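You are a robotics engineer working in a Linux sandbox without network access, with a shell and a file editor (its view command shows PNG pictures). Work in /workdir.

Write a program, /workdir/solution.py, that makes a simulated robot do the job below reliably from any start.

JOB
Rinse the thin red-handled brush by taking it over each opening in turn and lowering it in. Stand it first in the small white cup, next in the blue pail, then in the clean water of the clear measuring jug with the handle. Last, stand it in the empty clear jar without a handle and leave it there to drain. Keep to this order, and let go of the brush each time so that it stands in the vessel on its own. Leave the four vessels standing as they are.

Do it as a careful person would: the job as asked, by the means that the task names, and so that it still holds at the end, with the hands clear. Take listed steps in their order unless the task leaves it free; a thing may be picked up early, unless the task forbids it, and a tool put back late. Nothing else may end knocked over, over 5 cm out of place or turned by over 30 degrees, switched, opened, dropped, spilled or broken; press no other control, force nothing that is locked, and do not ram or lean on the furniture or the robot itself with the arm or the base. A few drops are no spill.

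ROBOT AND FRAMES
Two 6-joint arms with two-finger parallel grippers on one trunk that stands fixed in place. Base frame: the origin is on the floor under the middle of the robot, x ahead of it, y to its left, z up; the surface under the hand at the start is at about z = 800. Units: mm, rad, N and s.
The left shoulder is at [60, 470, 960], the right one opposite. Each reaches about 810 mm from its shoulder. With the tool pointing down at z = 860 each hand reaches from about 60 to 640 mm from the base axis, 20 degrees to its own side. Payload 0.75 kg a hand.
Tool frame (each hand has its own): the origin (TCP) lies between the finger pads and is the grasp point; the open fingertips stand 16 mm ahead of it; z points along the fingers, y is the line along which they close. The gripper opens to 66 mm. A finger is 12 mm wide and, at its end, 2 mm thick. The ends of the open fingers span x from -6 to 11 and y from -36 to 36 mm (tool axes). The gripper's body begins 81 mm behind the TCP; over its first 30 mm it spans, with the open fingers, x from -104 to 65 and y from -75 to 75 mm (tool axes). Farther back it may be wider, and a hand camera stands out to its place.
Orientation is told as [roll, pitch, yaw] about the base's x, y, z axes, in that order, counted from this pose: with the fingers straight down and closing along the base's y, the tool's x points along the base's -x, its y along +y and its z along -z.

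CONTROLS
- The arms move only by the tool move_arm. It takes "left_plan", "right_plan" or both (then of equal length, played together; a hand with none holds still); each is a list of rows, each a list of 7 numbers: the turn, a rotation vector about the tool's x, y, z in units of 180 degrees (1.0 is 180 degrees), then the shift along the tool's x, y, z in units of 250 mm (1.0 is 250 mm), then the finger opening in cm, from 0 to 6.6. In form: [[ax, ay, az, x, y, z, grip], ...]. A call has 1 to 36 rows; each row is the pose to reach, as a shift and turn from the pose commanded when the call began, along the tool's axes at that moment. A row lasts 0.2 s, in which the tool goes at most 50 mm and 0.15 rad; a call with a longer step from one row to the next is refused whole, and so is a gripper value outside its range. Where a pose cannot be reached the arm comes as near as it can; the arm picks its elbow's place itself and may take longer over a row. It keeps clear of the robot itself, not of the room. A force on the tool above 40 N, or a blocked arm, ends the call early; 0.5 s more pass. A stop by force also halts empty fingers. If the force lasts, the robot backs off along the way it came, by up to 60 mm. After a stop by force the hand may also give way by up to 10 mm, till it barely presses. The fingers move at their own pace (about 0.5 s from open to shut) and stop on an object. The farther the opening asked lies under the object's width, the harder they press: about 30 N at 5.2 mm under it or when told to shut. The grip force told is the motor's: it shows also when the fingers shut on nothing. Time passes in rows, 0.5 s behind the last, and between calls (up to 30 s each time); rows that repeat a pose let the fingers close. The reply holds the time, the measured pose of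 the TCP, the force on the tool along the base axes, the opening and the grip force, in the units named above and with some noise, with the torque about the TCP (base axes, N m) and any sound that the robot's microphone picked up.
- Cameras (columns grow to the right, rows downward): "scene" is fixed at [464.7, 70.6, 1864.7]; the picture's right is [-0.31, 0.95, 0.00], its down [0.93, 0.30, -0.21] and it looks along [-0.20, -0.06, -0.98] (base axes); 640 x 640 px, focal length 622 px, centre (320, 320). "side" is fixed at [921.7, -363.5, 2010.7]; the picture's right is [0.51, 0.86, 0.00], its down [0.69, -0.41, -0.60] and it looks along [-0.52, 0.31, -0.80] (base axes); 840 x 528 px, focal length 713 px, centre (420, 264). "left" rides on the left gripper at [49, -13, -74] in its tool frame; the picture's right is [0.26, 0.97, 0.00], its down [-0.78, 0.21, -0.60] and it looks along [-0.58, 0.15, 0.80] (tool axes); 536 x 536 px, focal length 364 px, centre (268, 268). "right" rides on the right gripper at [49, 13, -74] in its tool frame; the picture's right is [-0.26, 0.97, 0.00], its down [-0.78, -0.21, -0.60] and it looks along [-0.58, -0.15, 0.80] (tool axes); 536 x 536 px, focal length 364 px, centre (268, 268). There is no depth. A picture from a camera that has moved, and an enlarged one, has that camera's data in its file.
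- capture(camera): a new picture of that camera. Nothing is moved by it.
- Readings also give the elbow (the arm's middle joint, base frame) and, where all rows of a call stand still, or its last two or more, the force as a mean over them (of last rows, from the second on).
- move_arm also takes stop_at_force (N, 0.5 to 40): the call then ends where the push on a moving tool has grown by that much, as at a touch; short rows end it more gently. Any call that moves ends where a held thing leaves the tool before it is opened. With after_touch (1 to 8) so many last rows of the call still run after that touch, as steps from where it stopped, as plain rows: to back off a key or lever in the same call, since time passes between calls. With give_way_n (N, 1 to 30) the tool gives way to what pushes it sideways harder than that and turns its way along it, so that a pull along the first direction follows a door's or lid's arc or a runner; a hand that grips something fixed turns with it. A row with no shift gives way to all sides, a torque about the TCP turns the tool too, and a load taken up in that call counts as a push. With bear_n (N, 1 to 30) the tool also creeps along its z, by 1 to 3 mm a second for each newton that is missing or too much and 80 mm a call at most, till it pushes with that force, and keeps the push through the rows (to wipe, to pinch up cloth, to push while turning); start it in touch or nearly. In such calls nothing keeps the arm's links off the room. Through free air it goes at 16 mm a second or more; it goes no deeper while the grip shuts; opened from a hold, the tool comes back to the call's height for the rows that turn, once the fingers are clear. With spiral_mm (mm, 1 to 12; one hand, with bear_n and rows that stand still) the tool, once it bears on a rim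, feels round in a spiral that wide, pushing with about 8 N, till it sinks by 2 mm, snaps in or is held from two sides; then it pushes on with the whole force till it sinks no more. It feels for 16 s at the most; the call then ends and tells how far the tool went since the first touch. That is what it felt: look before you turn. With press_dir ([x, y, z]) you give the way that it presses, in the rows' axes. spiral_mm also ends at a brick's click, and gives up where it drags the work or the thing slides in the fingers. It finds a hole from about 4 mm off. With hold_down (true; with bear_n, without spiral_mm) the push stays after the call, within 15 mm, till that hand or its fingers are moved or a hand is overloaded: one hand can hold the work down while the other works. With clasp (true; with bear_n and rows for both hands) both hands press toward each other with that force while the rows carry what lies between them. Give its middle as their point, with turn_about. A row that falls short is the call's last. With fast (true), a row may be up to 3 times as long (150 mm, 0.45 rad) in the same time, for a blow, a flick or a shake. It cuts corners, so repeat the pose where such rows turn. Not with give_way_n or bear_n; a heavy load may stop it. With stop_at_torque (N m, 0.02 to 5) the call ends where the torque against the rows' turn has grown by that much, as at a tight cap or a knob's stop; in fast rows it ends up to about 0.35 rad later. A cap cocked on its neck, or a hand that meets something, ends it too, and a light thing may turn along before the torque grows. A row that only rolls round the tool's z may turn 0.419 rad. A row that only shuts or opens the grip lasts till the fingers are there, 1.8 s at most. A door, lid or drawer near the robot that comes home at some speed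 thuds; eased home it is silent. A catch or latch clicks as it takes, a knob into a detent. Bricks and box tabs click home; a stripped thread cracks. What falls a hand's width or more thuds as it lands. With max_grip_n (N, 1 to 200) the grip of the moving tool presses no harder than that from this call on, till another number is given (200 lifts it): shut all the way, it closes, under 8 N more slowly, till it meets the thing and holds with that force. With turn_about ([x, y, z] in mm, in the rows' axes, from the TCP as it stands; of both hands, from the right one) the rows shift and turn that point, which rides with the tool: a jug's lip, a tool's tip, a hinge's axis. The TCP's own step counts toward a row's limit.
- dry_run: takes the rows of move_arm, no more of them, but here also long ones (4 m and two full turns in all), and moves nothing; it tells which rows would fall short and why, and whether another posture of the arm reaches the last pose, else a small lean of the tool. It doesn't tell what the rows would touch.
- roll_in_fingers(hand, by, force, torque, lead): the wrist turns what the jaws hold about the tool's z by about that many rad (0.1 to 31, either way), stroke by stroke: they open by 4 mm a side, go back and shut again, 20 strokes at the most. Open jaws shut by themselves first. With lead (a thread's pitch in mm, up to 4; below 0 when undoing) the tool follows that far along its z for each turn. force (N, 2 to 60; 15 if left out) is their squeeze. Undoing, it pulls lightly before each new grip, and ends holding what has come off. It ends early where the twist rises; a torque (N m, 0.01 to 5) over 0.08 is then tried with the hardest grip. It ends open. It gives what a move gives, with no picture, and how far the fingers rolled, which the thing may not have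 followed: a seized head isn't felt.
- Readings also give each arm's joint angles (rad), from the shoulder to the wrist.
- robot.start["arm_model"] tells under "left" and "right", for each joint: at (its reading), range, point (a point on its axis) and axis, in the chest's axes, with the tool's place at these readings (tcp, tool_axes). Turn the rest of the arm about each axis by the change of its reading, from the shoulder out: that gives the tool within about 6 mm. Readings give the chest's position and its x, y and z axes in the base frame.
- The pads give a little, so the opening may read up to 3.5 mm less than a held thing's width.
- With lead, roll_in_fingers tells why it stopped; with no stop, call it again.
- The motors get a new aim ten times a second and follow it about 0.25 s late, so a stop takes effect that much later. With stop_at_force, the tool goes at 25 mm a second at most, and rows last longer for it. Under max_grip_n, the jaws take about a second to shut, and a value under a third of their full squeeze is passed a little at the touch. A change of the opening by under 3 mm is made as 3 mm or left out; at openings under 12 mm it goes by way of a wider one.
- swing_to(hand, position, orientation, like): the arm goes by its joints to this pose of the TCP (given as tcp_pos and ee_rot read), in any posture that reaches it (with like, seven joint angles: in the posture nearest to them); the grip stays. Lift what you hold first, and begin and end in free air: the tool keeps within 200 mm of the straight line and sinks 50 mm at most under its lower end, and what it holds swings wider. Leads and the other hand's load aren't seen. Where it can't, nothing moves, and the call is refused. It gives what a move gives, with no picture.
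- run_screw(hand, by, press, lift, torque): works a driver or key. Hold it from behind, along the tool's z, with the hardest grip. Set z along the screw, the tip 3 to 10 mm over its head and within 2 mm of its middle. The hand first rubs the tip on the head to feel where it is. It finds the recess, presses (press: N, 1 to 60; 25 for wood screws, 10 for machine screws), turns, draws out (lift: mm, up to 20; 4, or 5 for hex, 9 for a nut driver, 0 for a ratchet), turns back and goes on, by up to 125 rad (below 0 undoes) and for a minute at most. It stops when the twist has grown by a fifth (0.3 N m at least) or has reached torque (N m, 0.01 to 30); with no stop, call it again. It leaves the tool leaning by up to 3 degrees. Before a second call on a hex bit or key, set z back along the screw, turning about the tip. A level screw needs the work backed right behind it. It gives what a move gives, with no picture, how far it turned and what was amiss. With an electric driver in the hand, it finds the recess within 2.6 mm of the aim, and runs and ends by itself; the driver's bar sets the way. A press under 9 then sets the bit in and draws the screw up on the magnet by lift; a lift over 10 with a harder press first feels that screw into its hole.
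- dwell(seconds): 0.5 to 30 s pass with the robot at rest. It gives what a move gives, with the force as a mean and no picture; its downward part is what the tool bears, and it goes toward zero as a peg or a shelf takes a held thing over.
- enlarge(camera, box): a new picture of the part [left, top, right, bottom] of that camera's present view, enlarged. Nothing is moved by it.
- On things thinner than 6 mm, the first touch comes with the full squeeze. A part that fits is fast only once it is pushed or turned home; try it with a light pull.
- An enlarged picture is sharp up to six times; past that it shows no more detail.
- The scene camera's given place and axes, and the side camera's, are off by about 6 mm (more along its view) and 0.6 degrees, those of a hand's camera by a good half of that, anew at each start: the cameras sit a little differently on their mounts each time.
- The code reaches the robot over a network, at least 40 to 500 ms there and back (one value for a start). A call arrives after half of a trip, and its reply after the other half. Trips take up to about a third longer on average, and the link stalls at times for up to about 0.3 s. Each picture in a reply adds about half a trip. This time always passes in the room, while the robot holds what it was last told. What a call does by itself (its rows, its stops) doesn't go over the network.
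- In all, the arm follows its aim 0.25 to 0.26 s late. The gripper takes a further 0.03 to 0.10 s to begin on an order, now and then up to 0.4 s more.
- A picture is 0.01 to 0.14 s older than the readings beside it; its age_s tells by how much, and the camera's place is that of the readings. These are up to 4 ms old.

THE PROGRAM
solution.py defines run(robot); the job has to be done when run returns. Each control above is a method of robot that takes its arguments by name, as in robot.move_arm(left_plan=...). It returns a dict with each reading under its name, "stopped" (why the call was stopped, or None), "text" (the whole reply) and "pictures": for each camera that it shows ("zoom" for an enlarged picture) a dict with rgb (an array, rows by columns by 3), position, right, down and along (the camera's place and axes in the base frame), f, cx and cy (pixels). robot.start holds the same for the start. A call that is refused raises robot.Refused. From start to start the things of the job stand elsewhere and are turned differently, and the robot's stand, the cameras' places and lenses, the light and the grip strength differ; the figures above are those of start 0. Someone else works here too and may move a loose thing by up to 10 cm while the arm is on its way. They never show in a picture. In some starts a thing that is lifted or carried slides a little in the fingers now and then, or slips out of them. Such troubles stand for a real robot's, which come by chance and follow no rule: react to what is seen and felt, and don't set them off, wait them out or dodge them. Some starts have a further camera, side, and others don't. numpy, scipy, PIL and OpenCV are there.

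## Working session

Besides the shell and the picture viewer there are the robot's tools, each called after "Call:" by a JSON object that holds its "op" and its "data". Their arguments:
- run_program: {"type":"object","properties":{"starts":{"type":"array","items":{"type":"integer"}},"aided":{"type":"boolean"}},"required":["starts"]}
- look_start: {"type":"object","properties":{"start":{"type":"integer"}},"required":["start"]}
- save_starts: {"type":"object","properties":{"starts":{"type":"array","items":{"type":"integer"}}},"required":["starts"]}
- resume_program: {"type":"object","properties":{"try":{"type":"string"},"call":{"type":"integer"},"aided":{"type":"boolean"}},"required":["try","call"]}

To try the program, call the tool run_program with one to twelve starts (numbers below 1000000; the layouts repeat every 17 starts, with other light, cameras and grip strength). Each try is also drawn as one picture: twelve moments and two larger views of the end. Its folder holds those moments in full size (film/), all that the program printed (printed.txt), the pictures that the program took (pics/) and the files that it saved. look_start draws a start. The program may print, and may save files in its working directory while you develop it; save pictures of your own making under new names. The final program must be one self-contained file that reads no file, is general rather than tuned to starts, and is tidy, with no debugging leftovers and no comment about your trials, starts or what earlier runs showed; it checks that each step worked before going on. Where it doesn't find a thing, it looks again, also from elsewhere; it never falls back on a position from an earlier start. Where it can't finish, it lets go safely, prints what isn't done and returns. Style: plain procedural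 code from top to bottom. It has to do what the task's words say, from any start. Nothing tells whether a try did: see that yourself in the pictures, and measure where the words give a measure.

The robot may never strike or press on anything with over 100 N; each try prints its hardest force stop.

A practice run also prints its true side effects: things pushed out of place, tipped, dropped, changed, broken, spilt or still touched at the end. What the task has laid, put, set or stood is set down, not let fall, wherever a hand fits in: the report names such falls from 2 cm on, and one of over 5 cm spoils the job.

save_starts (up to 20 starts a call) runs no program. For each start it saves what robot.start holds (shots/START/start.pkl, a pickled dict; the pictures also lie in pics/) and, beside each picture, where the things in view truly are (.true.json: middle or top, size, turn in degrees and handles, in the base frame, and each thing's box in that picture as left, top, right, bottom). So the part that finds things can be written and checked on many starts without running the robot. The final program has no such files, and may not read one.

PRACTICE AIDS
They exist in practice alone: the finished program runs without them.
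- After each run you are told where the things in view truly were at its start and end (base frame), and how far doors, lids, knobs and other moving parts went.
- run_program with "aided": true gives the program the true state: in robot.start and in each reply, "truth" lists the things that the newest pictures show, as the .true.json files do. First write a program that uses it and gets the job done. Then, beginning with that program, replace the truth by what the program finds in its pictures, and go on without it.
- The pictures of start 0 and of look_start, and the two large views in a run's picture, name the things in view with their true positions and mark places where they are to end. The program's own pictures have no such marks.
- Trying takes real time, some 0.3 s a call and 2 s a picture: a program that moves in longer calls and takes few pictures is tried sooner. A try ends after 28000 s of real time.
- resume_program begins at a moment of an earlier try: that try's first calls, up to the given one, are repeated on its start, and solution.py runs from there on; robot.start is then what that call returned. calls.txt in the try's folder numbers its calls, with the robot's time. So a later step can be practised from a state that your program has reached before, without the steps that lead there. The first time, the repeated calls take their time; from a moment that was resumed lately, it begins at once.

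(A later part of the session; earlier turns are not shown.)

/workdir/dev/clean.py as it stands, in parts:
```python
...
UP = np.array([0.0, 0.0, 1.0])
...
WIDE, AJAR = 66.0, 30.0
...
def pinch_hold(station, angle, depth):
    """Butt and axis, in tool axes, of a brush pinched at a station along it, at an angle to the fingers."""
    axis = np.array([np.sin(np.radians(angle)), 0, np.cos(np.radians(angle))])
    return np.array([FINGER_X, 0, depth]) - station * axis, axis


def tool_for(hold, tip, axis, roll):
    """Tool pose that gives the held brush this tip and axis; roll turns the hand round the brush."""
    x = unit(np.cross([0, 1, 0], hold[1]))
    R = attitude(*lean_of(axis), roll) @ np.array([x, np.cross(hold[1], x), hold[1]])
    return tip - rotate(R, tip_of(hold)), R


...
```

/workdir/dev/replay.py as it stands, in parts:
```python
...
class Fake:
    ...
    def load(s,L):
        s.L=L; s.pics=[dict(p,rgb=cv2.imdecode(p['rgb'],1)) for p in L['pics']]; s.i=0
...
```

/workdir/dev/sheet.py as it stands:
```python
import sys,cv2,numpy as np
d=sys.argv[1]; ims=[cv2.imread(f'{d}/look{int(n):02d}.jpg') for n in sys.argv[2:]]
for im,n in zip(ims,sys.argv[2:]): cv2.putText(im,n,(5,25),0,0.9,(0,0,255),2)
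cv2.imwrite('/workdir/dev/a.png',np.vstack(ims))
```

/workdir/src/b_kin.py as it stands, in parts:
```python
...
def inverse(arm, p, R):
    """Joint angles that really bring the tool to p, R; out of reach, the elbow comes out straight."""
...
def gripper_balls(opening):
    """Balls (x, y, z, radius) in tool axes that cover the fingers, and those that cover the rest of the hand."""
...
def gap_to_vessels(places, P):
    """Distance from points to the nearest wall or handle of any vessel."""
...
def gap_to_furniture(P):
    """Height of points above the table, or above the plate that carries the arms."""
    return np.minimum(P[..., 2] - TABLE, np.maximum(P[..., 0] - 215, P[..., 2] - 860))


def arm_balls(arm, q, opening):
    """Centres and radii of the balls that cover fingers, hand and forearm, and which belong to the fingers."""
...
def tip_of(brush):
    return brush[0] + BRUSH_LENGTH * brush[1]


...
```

```bash
cd /workdir; ls runs/014_start4023 | head -70 | tr '\n' ' '; f=$(find runs/014_start4023 -name log.txt); echo $f; sed -n '/HARNESS DROP at held move 19/,/LOOK 36/p' $f | cut -c1-330
```

```text
calls.txt film film.png log.txt look01.jpg look01.pkl look02.jpg look02.pkl look03.jpg look03.pkl look04.jpg look04.pkl look05.jpg look05.pkl look06.jpg look06.pkl look07.jpg look07.pkl look08.jpg look08.pkl look09.jpg look09.pkl look10.jpg look10.pkl look11.jpg look11.pkl look12.jpg look12.pkl look13.jpg look13.pkl look14.jpg look14.pkl look15.jpg look15.pkl look16.jpg look16.pkl look17.jpg look17.pkl look18.jpg look18.pkl look19.jpg look19.pkl look20.jpg look20.pkl look21.jpg look21.pkl look22.jpg look22.pkl look23.jpg look23.pkl look24.jpg look24.pkl look25.jpg look25.pkl look26.jpg look26.pkl look27.jpg look27.pkl look28.jpg look28.pkl look29.jpg look29.pkl look30.jpg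 look30.pkl look31.jpg look31.pkl look32.jpg look32.pkl look33.jpg look33.pkl runs/014_start4023/log.txt
191 380.1 HARNESS DROP at held move 19 tcp [240.0, 173.9, 1225.2]
192 389.9 STOPPED move_arm harness drop | clock: 389.9 left_tcp_pos: [240.0, 173.9, 1225.2] left_ee_rot: [0.118, -0.644, -1.895] left_ft_force: [8.0, -8.3, 9.7] left_mean force: [8.98, -8.53, 9.84] left_wrist_torque: [0.14, -0.08, -0.03] left_gripper_width: 0.0 left_finger_force: 20.0 left_joint angles: [0.733, -0.239, 0.0, 1.40
192 389.9 travel left False q [-0.7 -0.2  1.4 -0.5  1.6  1. ] err [-14.8  11.7  23.5] margin 9 
196 391.2 LOOK 30 False t2.6 sup [[0, 213, 137, 60], [0, 121, 75, 41], [58, 33, 0, 0]] brush [32, 18, 0] others [-86, 27] strain 3 vis [736 647 173] seen cup,pail,jug,jar
            left fix [-0.3  1.2  0.5 -0.2 -0.1 -0.1]
            tip [271.4 236.2 802.8] lean 13 in jar ERR butt [-2.8  1.5 -4.5] tip [  6.5 -11.7  -1.5] gauge [2.3 2.8] truetip [-7.3 13.   4.3]
198 398.5 slide_to True err [-1.9  1.6  1. ] 0.9 deg F [ -8.   4. -16.] 
198 398.5 transfer =========== jar None t20.3
199 401.3 travel right True q [-0.4  0.1  1.3  0.5  2.  -1.8] err [-0.5  0.3 -3.1] margin 236 
200 404.9 travel left True q [ 0.3  0.   1.3 -0.6  1.9  1.8] err [-0.8 -0.1 -3.9] margin 180 
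205 407.4 LOOK 31 True t2.8 sup [[63, 219, 125, 94], [56, 115, 61, 79], [38, 140, 96, 61]] brush [36, 18, 32] others [43, 73] strain 9 vis [943 835 896] seen cup,pail,jug,jar
            right fix [-1.1 -3.1  1.1 -0.  -0.6 -0.2]
            left fix [-1.9  1.2 -2.3 -0.3  0.4 -0.1]
            tip [263.7 246.1 802.6] lean 10 in jar ERR butt [-1.7  2.8 -2.4] tip [-0.  -0.8 -1.7] gauge [1.  1.8] truetip [-7.3 13.   4.3]
205 407.4 survey True t3.0
205 407.4 plan_pick jar: left station 35 angle 35 roll 105 t2.6
206 416.9 travel right True q [ 0.2  0.   1.3  0.5  1.7 -1.3] err [ 0.9 -0.4  0.2] margin 237 
210 418.3 LOOK 32 True t2.5 sup [[64, 224, 123, 92], [21, 130, 84, 44], [42, 142, 105, 58]] brush [37, 22, 32] others [32, 82] strain 3 vis [943 717 895] seen cup,pail,jug,jar
            right fix [-1.4  0.6  1.1  0.3  0.3 -0.1]
            tip [263.3 246.6 802.3] lean 10 in jar ERR butt [-1.6  2.6 -2.4] tip [-0.4 -0.2 -1.9] gauge [1.1 1.8] truetip [-7.3 13.   4.3]
213 431.3 travel left True q [-1.4 -0.3  2.1  0.6  1.5 -2. ] err [-2.3 -0.  -1.6] margin 2 
217 432.6 LOOK 33 True t3.4 sup [[0, 9, 101, 58], [0, 78, 69, 43], [0, 0, 80, 36]] brush [38, 26, 27] others [-6, 80] strain 3 vis [436 563 279] seen pail,jug,jar
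            left fix [ 2.4 -0.4 -0.6 -0.3  0.4 -0.1]
            tip [264.4 246.  802.7] lean 10 in jar ERR butt [-0.9  1.4 -2. ] tip [ 0.7 -0.9 -1.5] gauge [1.  1.9] truetip [-7.3 13.   4.3]
218 439.7 slide_to True err [-2.6 -1.9  1.1] 0.4 deg F [-2. -1.  7.] 
219 441.3 slide_to True err [ 0.7 -0.1  2.6] 0.7 deg F [  2. -11.   1.] 
220 442.9 slide_to True err [ 0.8  2.1 -0.1] 0.4 deg F [0. 3. 2.] 
224 444.1 LOOK 34 True t3.2 sup [[0, 9, 100, 53], [0, 76, 69, 44], [0, 0, 78, 28]] brush [40, 21, 25] others [-27, 62] strain 1 vis [407 553 243] seen pail,jug,jar
            left fix [ 0.5 -0.1 -0.4 -0.2 -0.1 -0. ]
            tip [263.6 245.7 802.5] lean 10 in jar ERR butt [-0.6  1.3 -2.2] tip [ 0.1 -1.2 -1.7] gauge [0.8 1.8] truetip [-7.3 13.   4.3]
225 450.5 slide_to True err [ 0.2 -0.2  0.7] 0.3 deg F [-0. -1.  7.] 
226 456.4 set_fingers left True 10.6 F [-2. -2.  7.] 
227 458.4 slide_to True err [-1.3  1.1 -1.3] 0.6 deg F [  0.  -2. -11.] 
229 464.8 slide_to True err [-1.  -0.2 -1. ] 0.4 deg F [ -2.  10. -12.] 
233 466.1 LOOK 35 False t3.4 sup [[0, 26, 118, 37], [0, 41, 77, 5], [0, 0, 42, 0]] brush [36, 4, 16] others [55] strain 3 vis [479 359 145] seen pail,jug MOVED jar [-40.8  -3.2]
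            left fix [-0.4  0.2 -0.9 -0.5  0.4  0.3] held [-18.3  -1.5 -20.8] 35 tipshift [-0.9 -0.8  0.6] w 10.6
            tip [ 265.1  230.6 1005.4] lean 10 in None ERR butt [40.  -4.3 -3.4] tip [ 43.5 -21.1  -1.1] gauge [-41.9  14.6] truetip [ -8.5  21.  206.5]
233 466.1 plan_stance jar: [ 15.  18. 180.] 
234 473.1 travel left True q [-1.  -0.1  1.3  0.3  1.8 -1.1] err [ 0.3 -0.3  0.6] margin 2 
238 474.4 LOOK 36 True t3.3 sup [[0, 21, 71, 8], [0, 124, 82, 2], [0, 65, 81, 0]] brush [14, 5, 25] others [35] strain 3 vis [313 615 393] seen pail,jug GONEjar
```

```bash
cd /workdir; timeout 60 python dev/sheet.py runs/014_start4023 34 35 36; cat runs/014_start4023/printed.txt | tail; sed -n '222,240p' runs/014_start4023/calls.txt | cut -c1-260
```

```text
Not done: the brush has yet to be stood in the jar
222 442.9 s move_arm
223 444.1 s dwell
224 444.4 s enlarge
225 445.3 s enlarge
226 445.9 s capture
227 450.5 s move_arm
228 456.4 s move_arm
229 458.4 s move_arm
230 463.6 s move_arm
231 464.8 s move_arm
232 466.1 s dwell
233 466.4 s enlarge
234 467.1 s enlarge
235 467.8 s capture
236 473.1 s move_arm
237 474.4 s dwell
238 474.6 s enlarge
239 475.4 s enlarge
240 476.0 s capture
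```

View /workdir/dev/a.png

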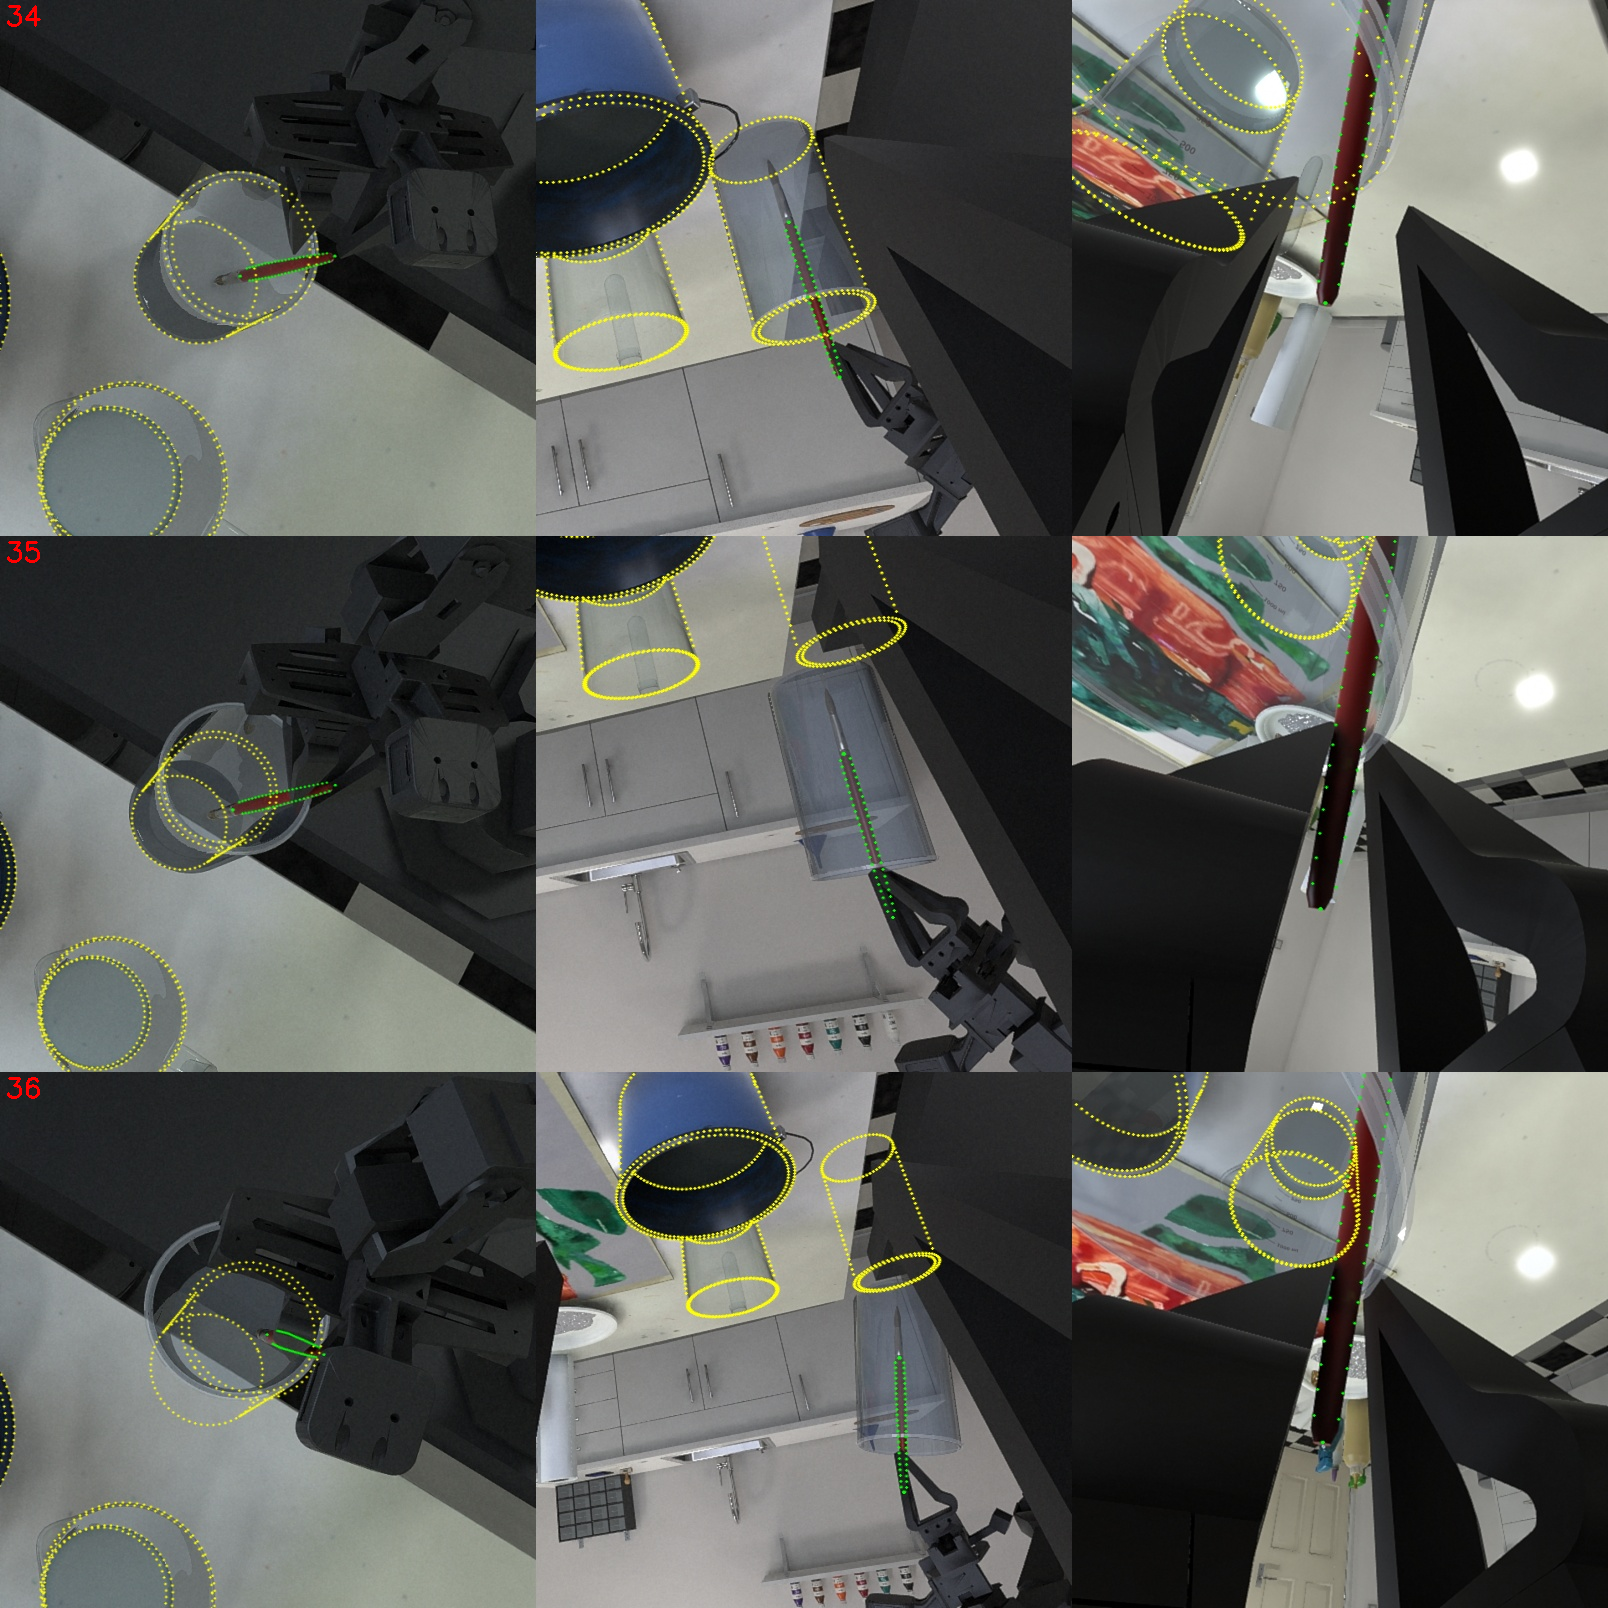

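```bash
cd /workdir; timeout 100 python dev/brief.py runs/014_start4022 runs/014_start4018 | cut -c1-300
```

```text
##### runs/014_start4022
 0 0.0 HARNESS [1, 18] []
 8 12.7 survey True t9.0
 8 12.7 plan_pick cup: right station 114 angle 80 roll 180 t2.8
 32 67.0 feel_down ends [-0.3 0.1 5.9] 
 34 69.8 slide_to True err [-2.9 -0.2 -6.7] 1.1 deg F [0. 0. -10.] 
 34 69.8 HARNESS DROP at held move 1 tcp [349.4, -290.3, 906.9]
 35 74.6 STOPPED move_arm harness drop | clock: 74.6 left_tcp_pos: [406.3, 295.3, 1150.7] left_ee_rot: [-0.033, -0.498, -1.524] l
 35 74.6 slide_to False err [0.1 2.4 -17.3] 0.7 deg F [2. 3. -8.] 
 39 75.8 LOOK 5 False brush [31, 21, 43] others [52, -6, 44] strain 5 vis [362 23 393] seen cup,pail,jar | tip [347.9 -193.6 804.7] lean 90 in None ERR butt [4.3 -0.6 -0.3] tip [-0.2 -0.8 -0.3] truetip [-123.8 -91. 5. ]
 41 82.8 transfer =========== cup None t20.5
 49 95.0 survey True t1.8
 49 95.0 plan_pick cup: right station 114 angle -80 roll 0 t2.9
 70 137.9 slide_to True err [1.6 0.4 5.1] 0.6 deg F [-2. -7. 27.] 
 71 139.6 feel_down ends [0.3 0.9 7.1] 
 78 146.3 plan_stance cup: [315. 6. 0.] 
 94 173.7 LOOK 13 True brush [41, 20, 30] others [90] strain 4 vis [150 3 299] seen cup,pail held [116. 0.2 -6.2] -78 tipshift [1.4 0. 2.2] w 8.7 | tip [434.5 -333.5 804.6] lean 27 in cup ERR butt [-1.2 8.2 2.5] tip [-1.5 2.1 0.3] truetip [-8.7 9.2 4.4]
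101 185.6 transfer =========== cup True t36.2
101 185.6 plan_pick pail: right station 75 angle 55 roll 180 t2.4
127 235.7 plan_stance pail: [150. 6. 165.] 
151 276.9 transfer =========== pail True t33.4
151 276.9 plan_pick jug: left station 10 angle 55 roll 225 t1.2
171 318.8 slide_to True err [1.1 -1.7 6.2] 0.8 deg F [-14. 17. -1.] 
179 328.1 plan_stance jug: [195. 6. 210.] 
202 366.8 transfer =========== jug True t30.8
202 366.8 plan_pick jar: left station 20 angle 55 roll 225 t1.7
218 392.3 LOOK 33 False brush [4, 31, 27] others [31, -9, 61, 28] strain 3 vis [434 655 400] seen pail,jug,jar MOVED cup [118.9 -10. ] | tip [522.9 207.9 802.7] lean 35 in jug ERR butt [-2.3 -0.1 -2.3] tip [1.6 0.3 0.4] truetip [42.7 10.6 2.3]
220 399.6 transfer =========== jar None t11.7
227 407.3 LOOK 34 False brush [48, 16, 41] others [104, 105] strain 5 vis [970 943 933] seen cup,pail,jug,jar MOVED cup [-119.1 10.1] | tip [523.9 208.2 802.5] lean 35 in jug ERR butt [-2.3 -0.4 -2.9] tip [2. 1.1 0.2] truetip [42.7 10.6 2.3]
227 407.3 survey True t2.5
227 407.3 plan_pick jar: left station 20 angle 55 roll 225 t1.6
252 446.8 plan_stance jar: [225. 32. 210.] 
252 446.8 HARNESS DROP at held move 18 tcp [327.0, 140.0, 1196.4]
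253 453.9 STOPPED move_arm harness drop | clock: 453.9 left_tcp_pos: [327.0, 140.0, 1196.4] left_ee_rot: [0.41, -0.587, -2.224] le
253 453.9 travel left False q [-0.8 0. 1.3 -0.6 1.4 1.1] err [27. 44.7 3.1] margin 13 
257 455.0 LOOK 39 False brush [50, 4, 0] others [-82, 41, 25] strain 1 vis [588 795 249] seen cup,pail,jug,jar | tip [405.1 182.1 804.7] lean 90 in None ERR butt [3.4 -0.3 -0.4] tip [-1. -1.4 -0.3] truetip [-72.4 -13.4 5. ]
259 462.3 slide_to True err [-4.6 1.8 7.8] 1.8 deg F [-0. -2. -8.] 
259 462.3 transfer =========== jar None t15.7
266 470.3 survey True t2.4
266 470.3 plan_pick jar: None 
266 470.3 plan_pick jug: None 
266 470.3 plan_pick pail: None 
266 470.3 plan_pick cup: None 
266 470.3 plan_pick None: None 
266 470.3 transfer =========== jar None t16.5
270 491.2 survey True t1.9
270 491.2 plan_pick jar: None 
270 491.2 plan_pick jug: None 
270 491.2 plan_pick pail: None 
270 491.2 plan_pick cup: None 
270 491.2 plan_pick None: None 
270 491.2 transfer =========== jar None t15.9
274 510.9 survey True t1.8
274 510.9 plan_pick jar: None 
274 510.9 plan_pick jug: None 
274 510.9 plan_pick pail: None 
274 510.9 plan_pick cup: None 
274 510.9 plan_pick None: None 
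274 510.9 transfer =========== jar None t16.0
278 530.4 survey True t1.9
278 530.4 plan_pick jar: None 
278 530.4 plan_pick jug: None 
278 530.4 plan_pick pail: None 
278 530.4 plan_pick cup: None 
278 530.4 plan_pick None: None 
278 530.4 transfer =========== jar None t16.4
282 550.6 survey True t1.6
282 550.6 plan_pick jar: None 
282 550.6 plan_pick jug: None 
282 550.6 plan_pick pail: None 
282 550.6 plan_pick cup: None 
282 550.6 plan_pick None: None 
282 550.6 transfer =========== jar None t15.0
286 569.1 survey True t1.6
286 569.1 plan_pick jar: None 
286 569.1 plan_pick jug: None 
286 569.1 plan_pick pail: None 
286 569.1 plan_pick cup: None 
286 569.1 plan_pick None: None 
286 569.1 transfer =========== jar None t15.3
290 587.9 survey True t1.7
290 587.9 plan_pick jar: None 
290 587.9 plan_pick jug: None 
290 587.9 plan_pick pail: None 
290 587.9 plan_pick cup: None 
290 587.9 plan_pick None: None 
290 587.9 transfer =========== jar None t15.1
294 606.5 survey True t1.3
294 606.5 plan_pick jar: None 
294 606.5 plan_pick jug: None 
294 606.5 plan_pick pail: None 
294 606.5 plan_pick cup: None 
294 606.5 plan_pick None: None 
294 606.5 transfer =========== jar None t12.4
298 622.2 survey True t1.6
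298 622.2 plan_pick jar: None 
298 622.2 plan_pick jug: None 
298 622.2 plan_pick pail: None 
298 622.2 plan_pick cup: None 
298 622.2 plan_pick None: None 
298 622.2 transfer =========== jar None t14.3
302 639.9 survey True t1.6
302 639.9 plan_pick jar: None 
302 639.9 plan_pick jug: None 
302 639.9 plan_pick pail: None 
302 639.9 plan_pick cup: None 
302 639.9 plan_pick None: None 
302 639.9 transfer =========== jar None t14.1
306 657.5 survey True t1.4
##### runs/014_start4018
 0 0.0 HARNESS [21, 32] []
 8 14.4 survey True t9.0
 8 14.4 plan_pick cup: right station 92 angle -68 roll 0 t2.5
 32 73.9 feel_down ends [-0.2 -0.6 1. ] 
 39 82.1 LOOK 5 True brush [6, 20, 30] others [53] strain 4 vis [348 139 264] seen cup,pail,jug held [90.5 0.1 -20.6] -68 tipshift [-0.1 0.1 1.2] w 8.9 | tip [401.9 -92.6 907.3] lean 89 in None ERR butt [-0.6 -1.2 -1.2] tip [0. -1.3 -6.7] truetip [-120. -95. 114.]
 39 82.1 plan_stance cup: [270. 6. 30.] 
 62 127.8 transfer =========== cup True t32.4
 62 127.8 plan_pick pail: right station 55 angle 35 roll 195 t2.1
 89 188.9 plan_stance pail: [180. 32. 135.] 
113 240.4 transfer =========== pail True t31.7
113 240.4 plan_pick jug: left station 75 angle 35 roll 195 t1.1
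132 286.7 slide_to True err [0.7 -2. 11.3] 0.9 deg F [-7. 8. 10.] 
133 288.5 slide_to True err [3.1 -2.8 9.5] 1.5 deg F [3. -6. 16.] 
134 290.3 slide_to True err [1.4 -1.2 8.8] 0.9 deg F [7. -9. 20.] 
135 291.4 STOPPED move_arm stopped in row 1 (left hand): the force on the tool passed its limit at 40 N (the readings are from aft
137 295.0 slide_to True err [0.2 -2.2 6.6] 0.7 deg F [-3. 3. -9.] 
142 301.0 plan_stance jug: [195. 32. 225.] 
166 348.9 transfer =========== jug True t27.5
166 348.9 plan_pick jar: left station 10 angle 15 roll 180 t1.3
192 401.2 plan_stance jar: [180. 18. 225.] 
216 446.6 transfer =========== jar True t26.7
223 460.5 survey True t2.2
```

```bash
cd /workdir; cat > dev/widths.py <<'E'
import re,glob,collections,numpy as np
D=collections.defaultdict(list)
for f in sorted(glob.glob('runs/0*/log.txt')):
    st=None
    for l in open(f):
        m=re.search(r'plan_pick \w+: \w+ station (\d+) angle (-?\d+)',l)
        if m: st=int(m[1])
        m=re.search(r'set_fingers \w+ True ([\d.]+)',l)
        if m and st is not None: D[int(round(st/5)*5)].append((float(m[1]),f[5:-8]))
for s in sorted(D):
    w=sorted(D[s]); print(s,len(w),'dia %.1f'%(2*np.interp(s,[0,4,33,57,87,105,145],[2.3,2.65,3.5,4,4.5,4.8,4.3])),np.percentile([a for a,_ in w],[5,50,95]).round(1),w[:2],w[-3:])
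E
python dev/widths.py
```

```text
10 37 dia 5.7 [5.1 5.5 5.9] [(2.3, '010_start1018'), (5.1, '014_start4019')] [(5.9, '011_start2006'), (5.9, '013_start4010'), (5.9, '014_start4017')]
15 1 dia 5.9 [5.9 5.9 5.9] [(5.9, '014_start4003')] [(5.9, '014_start4003')]
20 38 dia 6.2 [3.7 6.  6.2] [(0.0, '011_start2005'), (3.2, '014_start4016')] [(6.2, '014_start4025'), (6.4, '012_start4007'), (6.6, '011_start2009')]
35 4 dia 7.1 [ 7.   7.2 10.1] [(7.0, '014_start4019'), (7.2, '012_start4002')] [(7.2, '012_start4002'), (7.3, '011_start2000'), (10.6, '014_start4023')]
40 1 dia 7.3 [7. 7. 7.] [(7.0, '012_start4003')] [(7.0, '012_start4003')]
55 65 dia 7.9 [7.2 7.7 8.1] [(0.0, '010_start1016'), (5.3, '013_start4010')] [(8.1, '014_start4001'), (8.2, '011_start2007'), (8.2, '012_start4006')]
65 7 dia 8.3 [7.8 8.  8.2] [(7.8, '010_start1020'), (7.8, '012_start4002')] [(8.1, '009_start7'), (8.1, '011_start2006'), (8.2, '008_start0')]
75 53 dia 8.6 [7.7 8.4 8.8] [(7.2, '014_start4021'), (7.4, '011_start2003')] [(8.9, '009_start7'), (9.0, '011_start2006'), (9.0, '012_start4004')]
90 17 dia 9.1 [8.7 8.8 9. ] [(8.6, '013_start4011'), (8.7, '010_start1026')] [(9.0, '012_start4001'), (9.0, '013_start4008'), (9.0, '014_start4001')]
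95 16 dia 9.3 [8.7 8.9 9. ] [(8.7, '009_start4'), (8.7, '010_start1022')] [(9.0, '012_start4006'), (9.0, '013_start4013'), (9.0, '013_start4014')]
110 4 dia 9.5 [8.4 8.5 8.8] [(8.4, '013_start4010'), (8.4, '013_start4015')] [(8.4, '013_start4015'), (8.6, '011_start2004'), (8.8, '010_start1018')]
115 19 dia 9.3 [8.6 8.8 8.9] [(8.6, '010_start1012'), (8.6, '012_start4005')] [(8.8, '014_start4020'), (8.9, '010_start1013'), (9.0, '010_start1015')]
120 2 dia 9.2 [0.4 4.4 8.3] [(0.0, '014_start4001'), (8.7, '014_start4001')] [(0.0, '014_start4001'), (8.7, '014_start4001')]
140 1 dia 8.7 [8.1 8.1 8.1] [(8.1, '014_start4001')] [(8.1, '014_start4001')]
145 2 dia 8.6 [8.1 8.2 8.4] [(8.1, '014_start4001'), (8.4, '014_start4001')] [(8.1, '014_start4001'), (8.4, '014_start4001')]
```

```bash
cd /workdir; sed -n '/plan_pick jug/,/plan_stance jug/p' runs/014_start4018/log.txt | cut -c1-330; timeout 60 python dev/sheet.py runs/014_start4018 19 20 21
```

```text
113 240.4 plan_pick jug: left station 75 angle 35 roll 195 t1.1
114 253.1 travel right True q [-0.3  0.   1.3  0.6  1.9 -1.7] err [-1.5 -1.8 -0.9] margin 2 
119 255.9 LOOK 18 True t1.7 sup [[53, 240, 157, 82], [58, 137, 70, 63], [37, 132, 107, 81]] brush [28, 16, 20] others [60, 69] strain 8 vis [979 844 935] seen cup,pail,jug,jar MOVED cup [-0.1 -3. ]
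            right fix [-1.4 -0.  -2.7  0.3 -0.1  0.1]
            tip [588.3   3.3 802.7] lean 53 in pail ERR butt [-1.2  0.6 -0. ] tip [-1.8 -0.3 -0.9] gauge [1.5 4.6] truetip [69.6 -0.9  3.5]
122 268.1 travel left True q [-0.9  0.7  0.9  0.2  1.2  2.1] err [-2.4 -1.2 -2.1] margin 2 
126 269.6 LOOK 19 True t3.3 sup [[0, 161, 128, 18], [18, 114, 23, 32], [0, 37, 0, 0]] brush [19, 24, 15] others [50, 60] strain 9 vis [511 513 109] seen cup,pail,jug,jar
            left fix [ 0.1 -1.3  3.4 -2.3  0.1 -0.9]
            tip [590.3   3.3 802.6] lean 53 in pail ERR butt [-0.1  0.  -1.2] tip [ 0.1 -0.4 -0.9] gauge [1.6 4.6] truetip [69.6 -0.9  3.5]
127 277.6 slide_to True err [-0.8 -0.4 -1. ] 0.4 deg F [-20.  25.  -4.] 
131 279.1 LOOK 20 True t3.5 sup [[0, 160, 127, 21], [18, 94, 21, 23], [0, 22, 0, 0]] brush [17, 14, 40] others [76, 75] strain 6 vis [508 429  70] seen cup,pail,jug,jar
            left fix [-0.7 -1.6  1.6 -1.   0.1  0.1]
            tip [589.7   2.  803. ] lean 53 in pail ERR butt [-0.9  1.3 -1.2] tip [-0.5 -1.8 -0.5] gauge [1.6 4.8] truetip [69.6 -0.9  3.5]
132 286.7 slide_to True err [ 0.7 -2.  11.3] 0.9 deg F [-7.  8. 10.] 
133 288.5 slide_to True err [ 3.1 -2.8  9.5] 1.5 deg F [ 3. -6. 16.] 
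134 290.3 slide_to True err [ 1.4 -1.2  8.8] 0.9 deg F [ 7. -9. 20.] 
135 291.4 STOPPED move_arm stopped in row 1 (left hand): the force on the tool passed its limit at 40 N (the readings are from after the stop); the commanded pose is now the measured one | clock: 291.4 left_tcp_pos: [477.5, 2.3, 891.0] left_ee_rot: [0.163, 0.335, -3.037] left_ft_force: [-6.1, 8.5, -1.7] left_mean force: [7.24, -
136 292.6 set_fingers left True 8.6 F [-6.  6. -2.] 
137 295.0 slide_to True err [ 0.2 -2.2  6.6] 0.7 deg F [-3.  3. -9.] 
138 299.6 slide_to True err [ 1.4  0.3 -0.4] 0.5 deg F [  0.   1. -11.] 
142 301.0 LOOK 21 True t2.5 sup [[0, 195, 133, 67], [0, 133, 59, 41], [10, 83, 0, 0]] brush [22, 34, 43] others [78] strain 6 vis [763 662 157] seen pail,jug,jar
            left fix [-2.2 -0.6  1.7 -0.5 -0.5  0.2] held [-42.5   0.4 -52.4] 35 tipshift [-2.5 -0.4  2. ] w 8.6
            tip [521.1   5.6 948.9] lean 54 in None ERR butt [-1.4  1.  -3.7] tip [ 0.5 -0.7 -1.1] gauge [1.6 5.2] truetip [  1.   1. 150.]
142 301.0 plan_stance jug: [195.  32. 225.] 
```

View /workdir/dev/a.png

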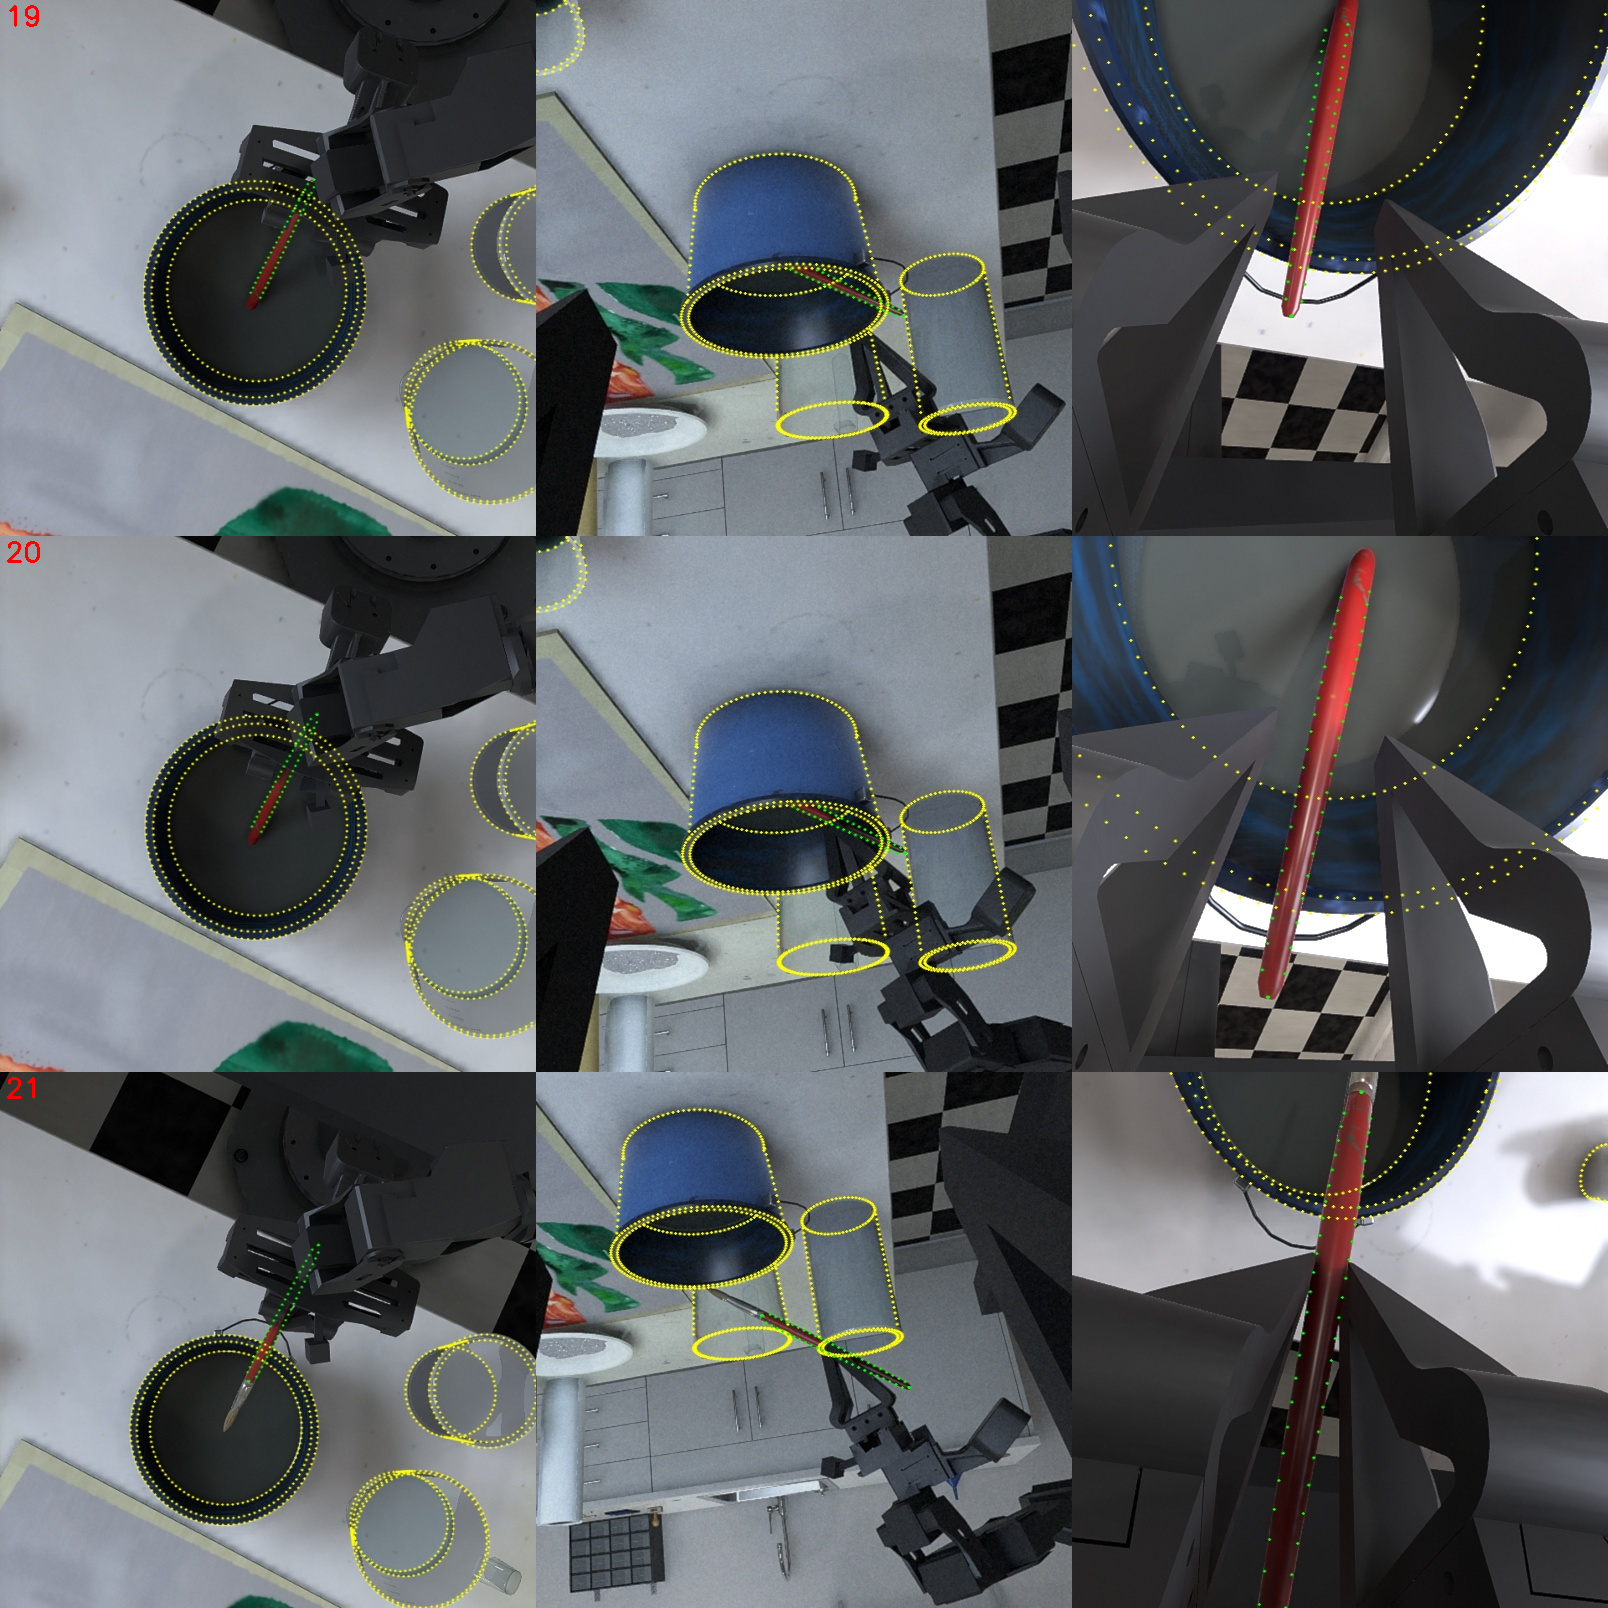

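```bash
cd /workdir; cat dev/lib.py | head -40; cat dev/pinch.py | head -30; sed -n '128,140p' runs/014_start4018/calls.txt; ls runs/014_start4018/film runs/014_start4018/pics | head -30
```

```text
import pickle, time, sys, glob
for f in ('a_head','b_kin','d_see','c_plan','e_job'): exec(compile(open(f'/workdir/src/{f}.py').read(), f, 'exec'))
np.set_printoptions(precision=2,suppress=True,linewidth=220)
NM={'mixing cup':'cup','water pail':'pail','measuring jug':'jug','clear water jar':'jar'}
def truexy(truth):
    o={}
    for t in truth:
        if t['name'] in NM:
            c=np.array(t['centre'][:2]); a=np.radians(t['yaw'])
            if NM[t['name']]=='jug':
                d=np.array(t['handles'][0][:2])-c; c=c-15*d/np.linalg.norm(d)
            if NM[t['name']]=='pail': c=c+2*np.array([np.sin(a),-np.cos(a)])
            o[NM[t['name']]]=c
    return o
def truebrush(truth):
    for t in truth:
        if t['name']=='red round brush':
            a=np.radians(t['yaw']); c=np.array(t['centre']); h=t['foot_top_z'][1]-t['foot_top_z'][0]
            tl=np.arcsin(np.clip(h/210.24,0,1))-0.048 if h>22 else 0.
            ax=np.array([np.cos(a)*np.cos(tl),np.sin(a)*np.cos(tl),-np.sin(tl)])
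            return c-105*ax, ax
def draw(rgb,view,places,brush):
    im=np.ascontiguousarray(rgb).copy(); P,T,sh=outlines(view['C'],places,brush)
    for p,s in zip(project(view,P,T)[0],sh):
        if abs(p)<2000: cv2.circle(im,(int((p.real-.5)*16),int((p.imag-.5)*16)),14,(0,255,0) if s[4]>0 else (255,255,0),-1,cv2.LINE_AA,4)
    return im
import json
def shotworld(i):
    s=pickle.load(open(f'shots/{i}/start.pkl','rb')); tr={}
    for f in glob.glob(f'shots/{i}/pics/*.true.json'):
        j=json.load(open(f)); j=j if isinstance(j,list) else j.get('things',j)
        for t in j: tr[t['name']]=t
    tr=list(tr.values())
    return dict(places=truexy(tr),brush=truebrush(tr),arms={h:dict(make_arm(s,h),mount=(np.array([49,13.*SIDE[h],-74]),None)) for h in HANDS})
import sys,re,os,numpy as np,collections
R=[]
for d in sys.argv[1:]:
    if not os.path.exists(d+'/log.txt'): continue
    t=open(d+'/log.txt').read().replace('\n            ',' | ')
    cur=None
    for l in t.split('\n'):
        m=re.search(r'plan_pick (\w+): (\w+) station (\d+) angle (-?\d+) roll (\d+)',l)
        if m: cur=dict(d=d[5:],to=m.group(1),st=int(m.group(3)),an=int(m.group(4)),roll=int(m.group(5)),w=[],ts=[],ang=[]); R.append(cur)
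        if cur is None: continue
        m=re.search(r'set_fingers \w+ \w+ ([\d.]+)',l)
        if m: cur['w'].append(float(m.group(1)))
        m=re.search(r'held \[(.*?)\] (-?\d+) tipshift \[(.*?)\] w ([\d.]+)',l)
        if m:
            cur['w'].append(float(m.group(4))); cur['ts'].append(round(float(np.linalg.norm([float(v) for v in m.group(3).split()])))); cur['ang'].append(int(m.group(2)))
for r in sorted(R,key=lambda r:(r['to']=='cup',abs(r['an']),r['st'])):
    if r['w']: print(r['d'],r['to'],r['st'],r['an'],r['roll'],'w',r['w'],'ts',r['ts'],'ang',r['ang'])
128 279.1 s dwell
129 279.5 s enlarge
130 280.5 s enlarge
131 281.4 s capture
132 286.7 s move_arm
133 288.5 s move_arm
134 290.3 s move_arm
135 291.4 s move_arm
136 292.6 s move_arm
137 295.0 s move_arm
138 299.6 s move_arm
139 301.0 s dwell
140 301.4 s enlarge
runs/014_start4018/film:
00_0s.png
01_36s.png
02_59s.png
03_81s.png
04_111s.png
05_145s.png
06_179s.png
07_225s.png
08_270s.png
09_342s.png
10_400s.png
11_463s.png

runs/014_start4018/pics:
000_left.json
000_left.png
000_right.json
000_right.png
000_scene.json
000_scene.png
000_side.json
000_side.png
002_right.json
002_right.png
005_left.json
005_left.png
007_scene.json
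007_scene.png
008_right.json
```

```bash
cd /workdir; cat > dev/g1.py <<'E'
exec(open('dev/lib.py').read())
d=pickle.load(open('runs/014_start4018/look21.pkl','rb')); w21=d['world']
d=pickle.load(open('runs/014_start4018/look20.pkl','rb')); w=d['world']; arm=w['arms']['left']
print({k:v for k,v in w['places'].items()}, w21['brush'])
hold=pinch_hold(75,35,7); br=w21['brush']
p,R=tool_for(hold,tip_of(br),br[1],np.radians(195)); print(p,R)
arm['shift'],arm['twist']=w21['arms']['left']['shift'],w21['arms']['left']['twist']
for dz in (0,10):
    q=inverse(arm,p+dz*UP,R); P,r,f=arm_balls(arm,q,AJAR)
    fi,bo=gripper_balls(AJAR); B=np.vstack([fi,bo,np.zeros((6,4))])
    for n in w['places']:
        g=gap_to_vessels({n:w21['places'][n]},P)-r; k=np.argsort(g)[:3]; print(dz,n,[(g[i].round(1),B[i].tolist()) for i in k])
    print(q, (gap_to_furniture(P)-r).min())
for t in d['truth'].values(): print(t)
E
python dev/g1.py
```

```text
{'jug': array([531.06, 205.2 ]), 'pail': array([520.59,   4.6 ]), 'cup': array([ 573.73, -297.31]), 'jar': array([388.54, 200.67])} (array([422.15,  11.04, 929.26]), array([ 0.8 , -0.04, -0.6 ]))
[476.98   8.51 889.86] [[ 0.94  0.1   0.31]
 [ 0.16 -0.97 -0.17]
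 [ 0.29  0.21 -0.94]]
0 jug [(np.float64(36.6), [0.0, -58.0, -96.0, 26.0]), (np.float64(53.8), [20.0, -25.4, -54.0, 13.0]), (np.float64(58.5), [0.0, -29.0, -96.0, 26.0])]
0 pail [(np.float64(2.9), [-10.0, -21.4, -30.0, 8.0]), (np.float64(6.1), [-14.0, -25.4, -54.0, 13.0]), (np.float64(13.0), [-6.0, -19.8, -14.0, 6.0])]
0 cup [(np.float64(257.6), [0.0, 58.0, -96.0, 26.0]), (np.float64(261.8), [6.0, 17.4, 14.0, 3.0]), (np.float64(262.5), [0.0, 17.4, 14.0, 3.0])]
0 jar [(np.float64(54.6), [0.0, -58.0, -96.0, 26.0]), (np.float64(82.1), [0.0, -29.0, -96.0, 26.0]), (np.float64(86.7), [0.0, 0.0, 0.0, 0.0])]
[-0.9   0.86  0.83  0.21  1.14  2.11] 70.1639297036188
10 jug [(np.float64(42.8), [0.0, -58.0, -96.0, 26.0]), (np.float64(56.1), [20.0, -25.4, -54.0, 13.0]), (np.float64(63.9), [0.0, -29.0, -96.0, 26.0])]
10 pail [(np.float64(7.1), [-10.0, -21.4, -30.0, 8.0]), (np.float64(14.1), [-6.0, -19.8, -14.0, 6.0]), (np.float64(16.1), [-14.0, -25.4, -54.0, 13.0])]
10 cup [(np.float64(262.0), [0.0, 58.0, -96.0, 26.0]), (np.float64(262.5), [6.0, 17.4, 14.0, 3.0]), (np.float64(263.1), [0.0, 17.4, 14.0, 3.0])]
10 jar [(np.float64(55.3), [0.0, -58.0, -96.0, 26.0]), (np.float64(83.1), [0.0, -29.0, -96.0, 26.0]), (np.float64(93.5), [0.0, 0.0, 0.0, 0.0])]
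[-0.9   0.86  0.81  0.2   1.17  2.12] 80.16392970361915
{'name': 'red round brush', 'centre': [505.0, 2.0, 867.0], 'size': [210.0, 10.0, 10.0], 'yaw': -2.0, 'tilt': 37, 'foot_top_z': [800.0, 935.0]}
{'name': 'mixing cup', 'centre': [573.0, -299.0, 836.0], 'size': [71.0, 69.0, 71.0], 'yaw': 108.0, 'tilt': 0, 'foot_top_z': [800.0, 871.0]}
{'name': 'water pail', 'centre': [517.0, 0.0, 856.0], 'size': [168.0, 172.0, 112.0], 'yaw': 90.0, 'tilt': 0, 'foot_top_z': [800.0, 912.0]}
{'name': 'measuring jug', 'centre': [530.0, 215.0, 872.0], 'size': [173.0, 120.0, 145.0], 'yaw': 90.0, 'tilt': 0, 'foot_top_z': [800.0, 945.0], 'handles': [[530.0, 295.0, 880.0]]}
{'name': 'clear water jar', 'centre': [387.0, 196.0, 885.0], 'size': [98.0, 96.0, 170.0], 'yaw': -75.0, 'tilt': 0, 'foot_top_z': [800.0, 970.0]}
{'name': "pail's wire loop", 'centre': [422.0, -6.0, 898.0], 'moves': 'turns', 'axis': [-0.07, 1.0, 0.0], 'pivot': [441.0, -43.0, 898.0], 'now': -0.0, 'shut_open': [0.0, 85.0]}
{'name': 'hair dryer cord', 'centre': [484.0, -725.0, 807.0], 'corners': [[386.0, -581.0, 803.0], [370.0, -888.0, 850.0], [651.0, -806.0, 805.0], [546.0, -553.0, 803.0]], 'top_z': 900.0}
```

```bash
cd /workdir; cat dev/rp.py | head -60; cat dev/t5.py; cat dev/t3.py; cat dev/ed.py
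```

```text
# python dev/rp.py tag dir  -> one replay, pickled
import sys
tag,d=sys.argv[1:3]; sys.argv=sys.argv[:1]
exec(open('/workdir/dev/replay.py').read())
os.makedirs(f'dev/R/{tag}',exist_ok=True)
pickle.dump(replay(d,18 if "1016" in d else 46),open(f'dev/R/{tag}/{d.split("/")[-1]}.pkl','wb'))
exec(open('/workdir/dev/lib.py').read())
for f in ('runs/012_start4001/look15.pkl','runs/012_start4003/look29.pkl','runs/012_start4003/look34.pkl'):
    w=pickle.load(open(f,'rb'))['world']; b=w['brush']; print(f,b[0],tip_of(b))
    for t in ORDER[::-1]+(None,):
        t0=time.time(); r=plan_pick(w,t,onward_costs(w,t))
        print('  ',t,r and (r[0]['name'],round((np.array([3,0,15])-r[1][0])@r[1][1]),round(np.degrees(np.arctan2(r[1][1][0],r[1][1][2])))),'%.1f'%(time.time()-t0))
        if r and t is None:
            r[0]['held']=r[1]; print('   lay',plan_lay_down(w,r[0],'pail')[0])
exec(open('dev/lib.py').read())
for i in map(int,sys.argv[1:]):
    world=shotworld(i)
    o=[]; t0=time.time()
    for n in ORDER:
        on=onward_costs(world,n); r=plan_pick(world,n,on)
        if r is None: o.append('NONE'); break
        arm,hold,roll=r; b=world['brush']; src=vessel_holding(world['places'],b)
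        c1=posture_cost(world,arm,hold,(b[0][None],b[1][None]),np.array([roll]),lifted_tip(world,b,src))[0]
        arm['q']=inverse(arm,*tool_for(hold,lifted_tip(world,b,src),b[1],roll)); arm['held']=hold
        ch=plan_stance(world,arm,n,on)
        c2=placing_costs(world,arm,hold,n)[(STANCES==ch).all(1)][0]
        o.append('%s s%.0f a%.0f r%.0f c%.1f > az%.0f g%.0f r%.0f c%.1f'%(arm['name'][0],(np.array([3,0,9])-hold[0])@hold[1],np.degrees(np.arcsin(hold[1][0])),np.degrees(roll),c1,*(ch*[57.3,1,57.3]),c2))
        arm['held']=None; world['brush']=leaning_brush(world['places'],n,ch[0],VESSELS[n]['corner'])
    print(i,' | '.join(o),'%.0fs'%(time.time()-t0),flush=True)
def sub(f,a,b,n=1):
    s=open(f).read(); assert s.count(a)>=1,(f,a); open(f,'w').write(s.replace(a,b) if n==0 else s.replace(a,b,n))
H,K,S,P,J=['/workdir/src/%s.py'%n for n in ('a_head','b_kin','d_see','c_plan','e_job')]
```

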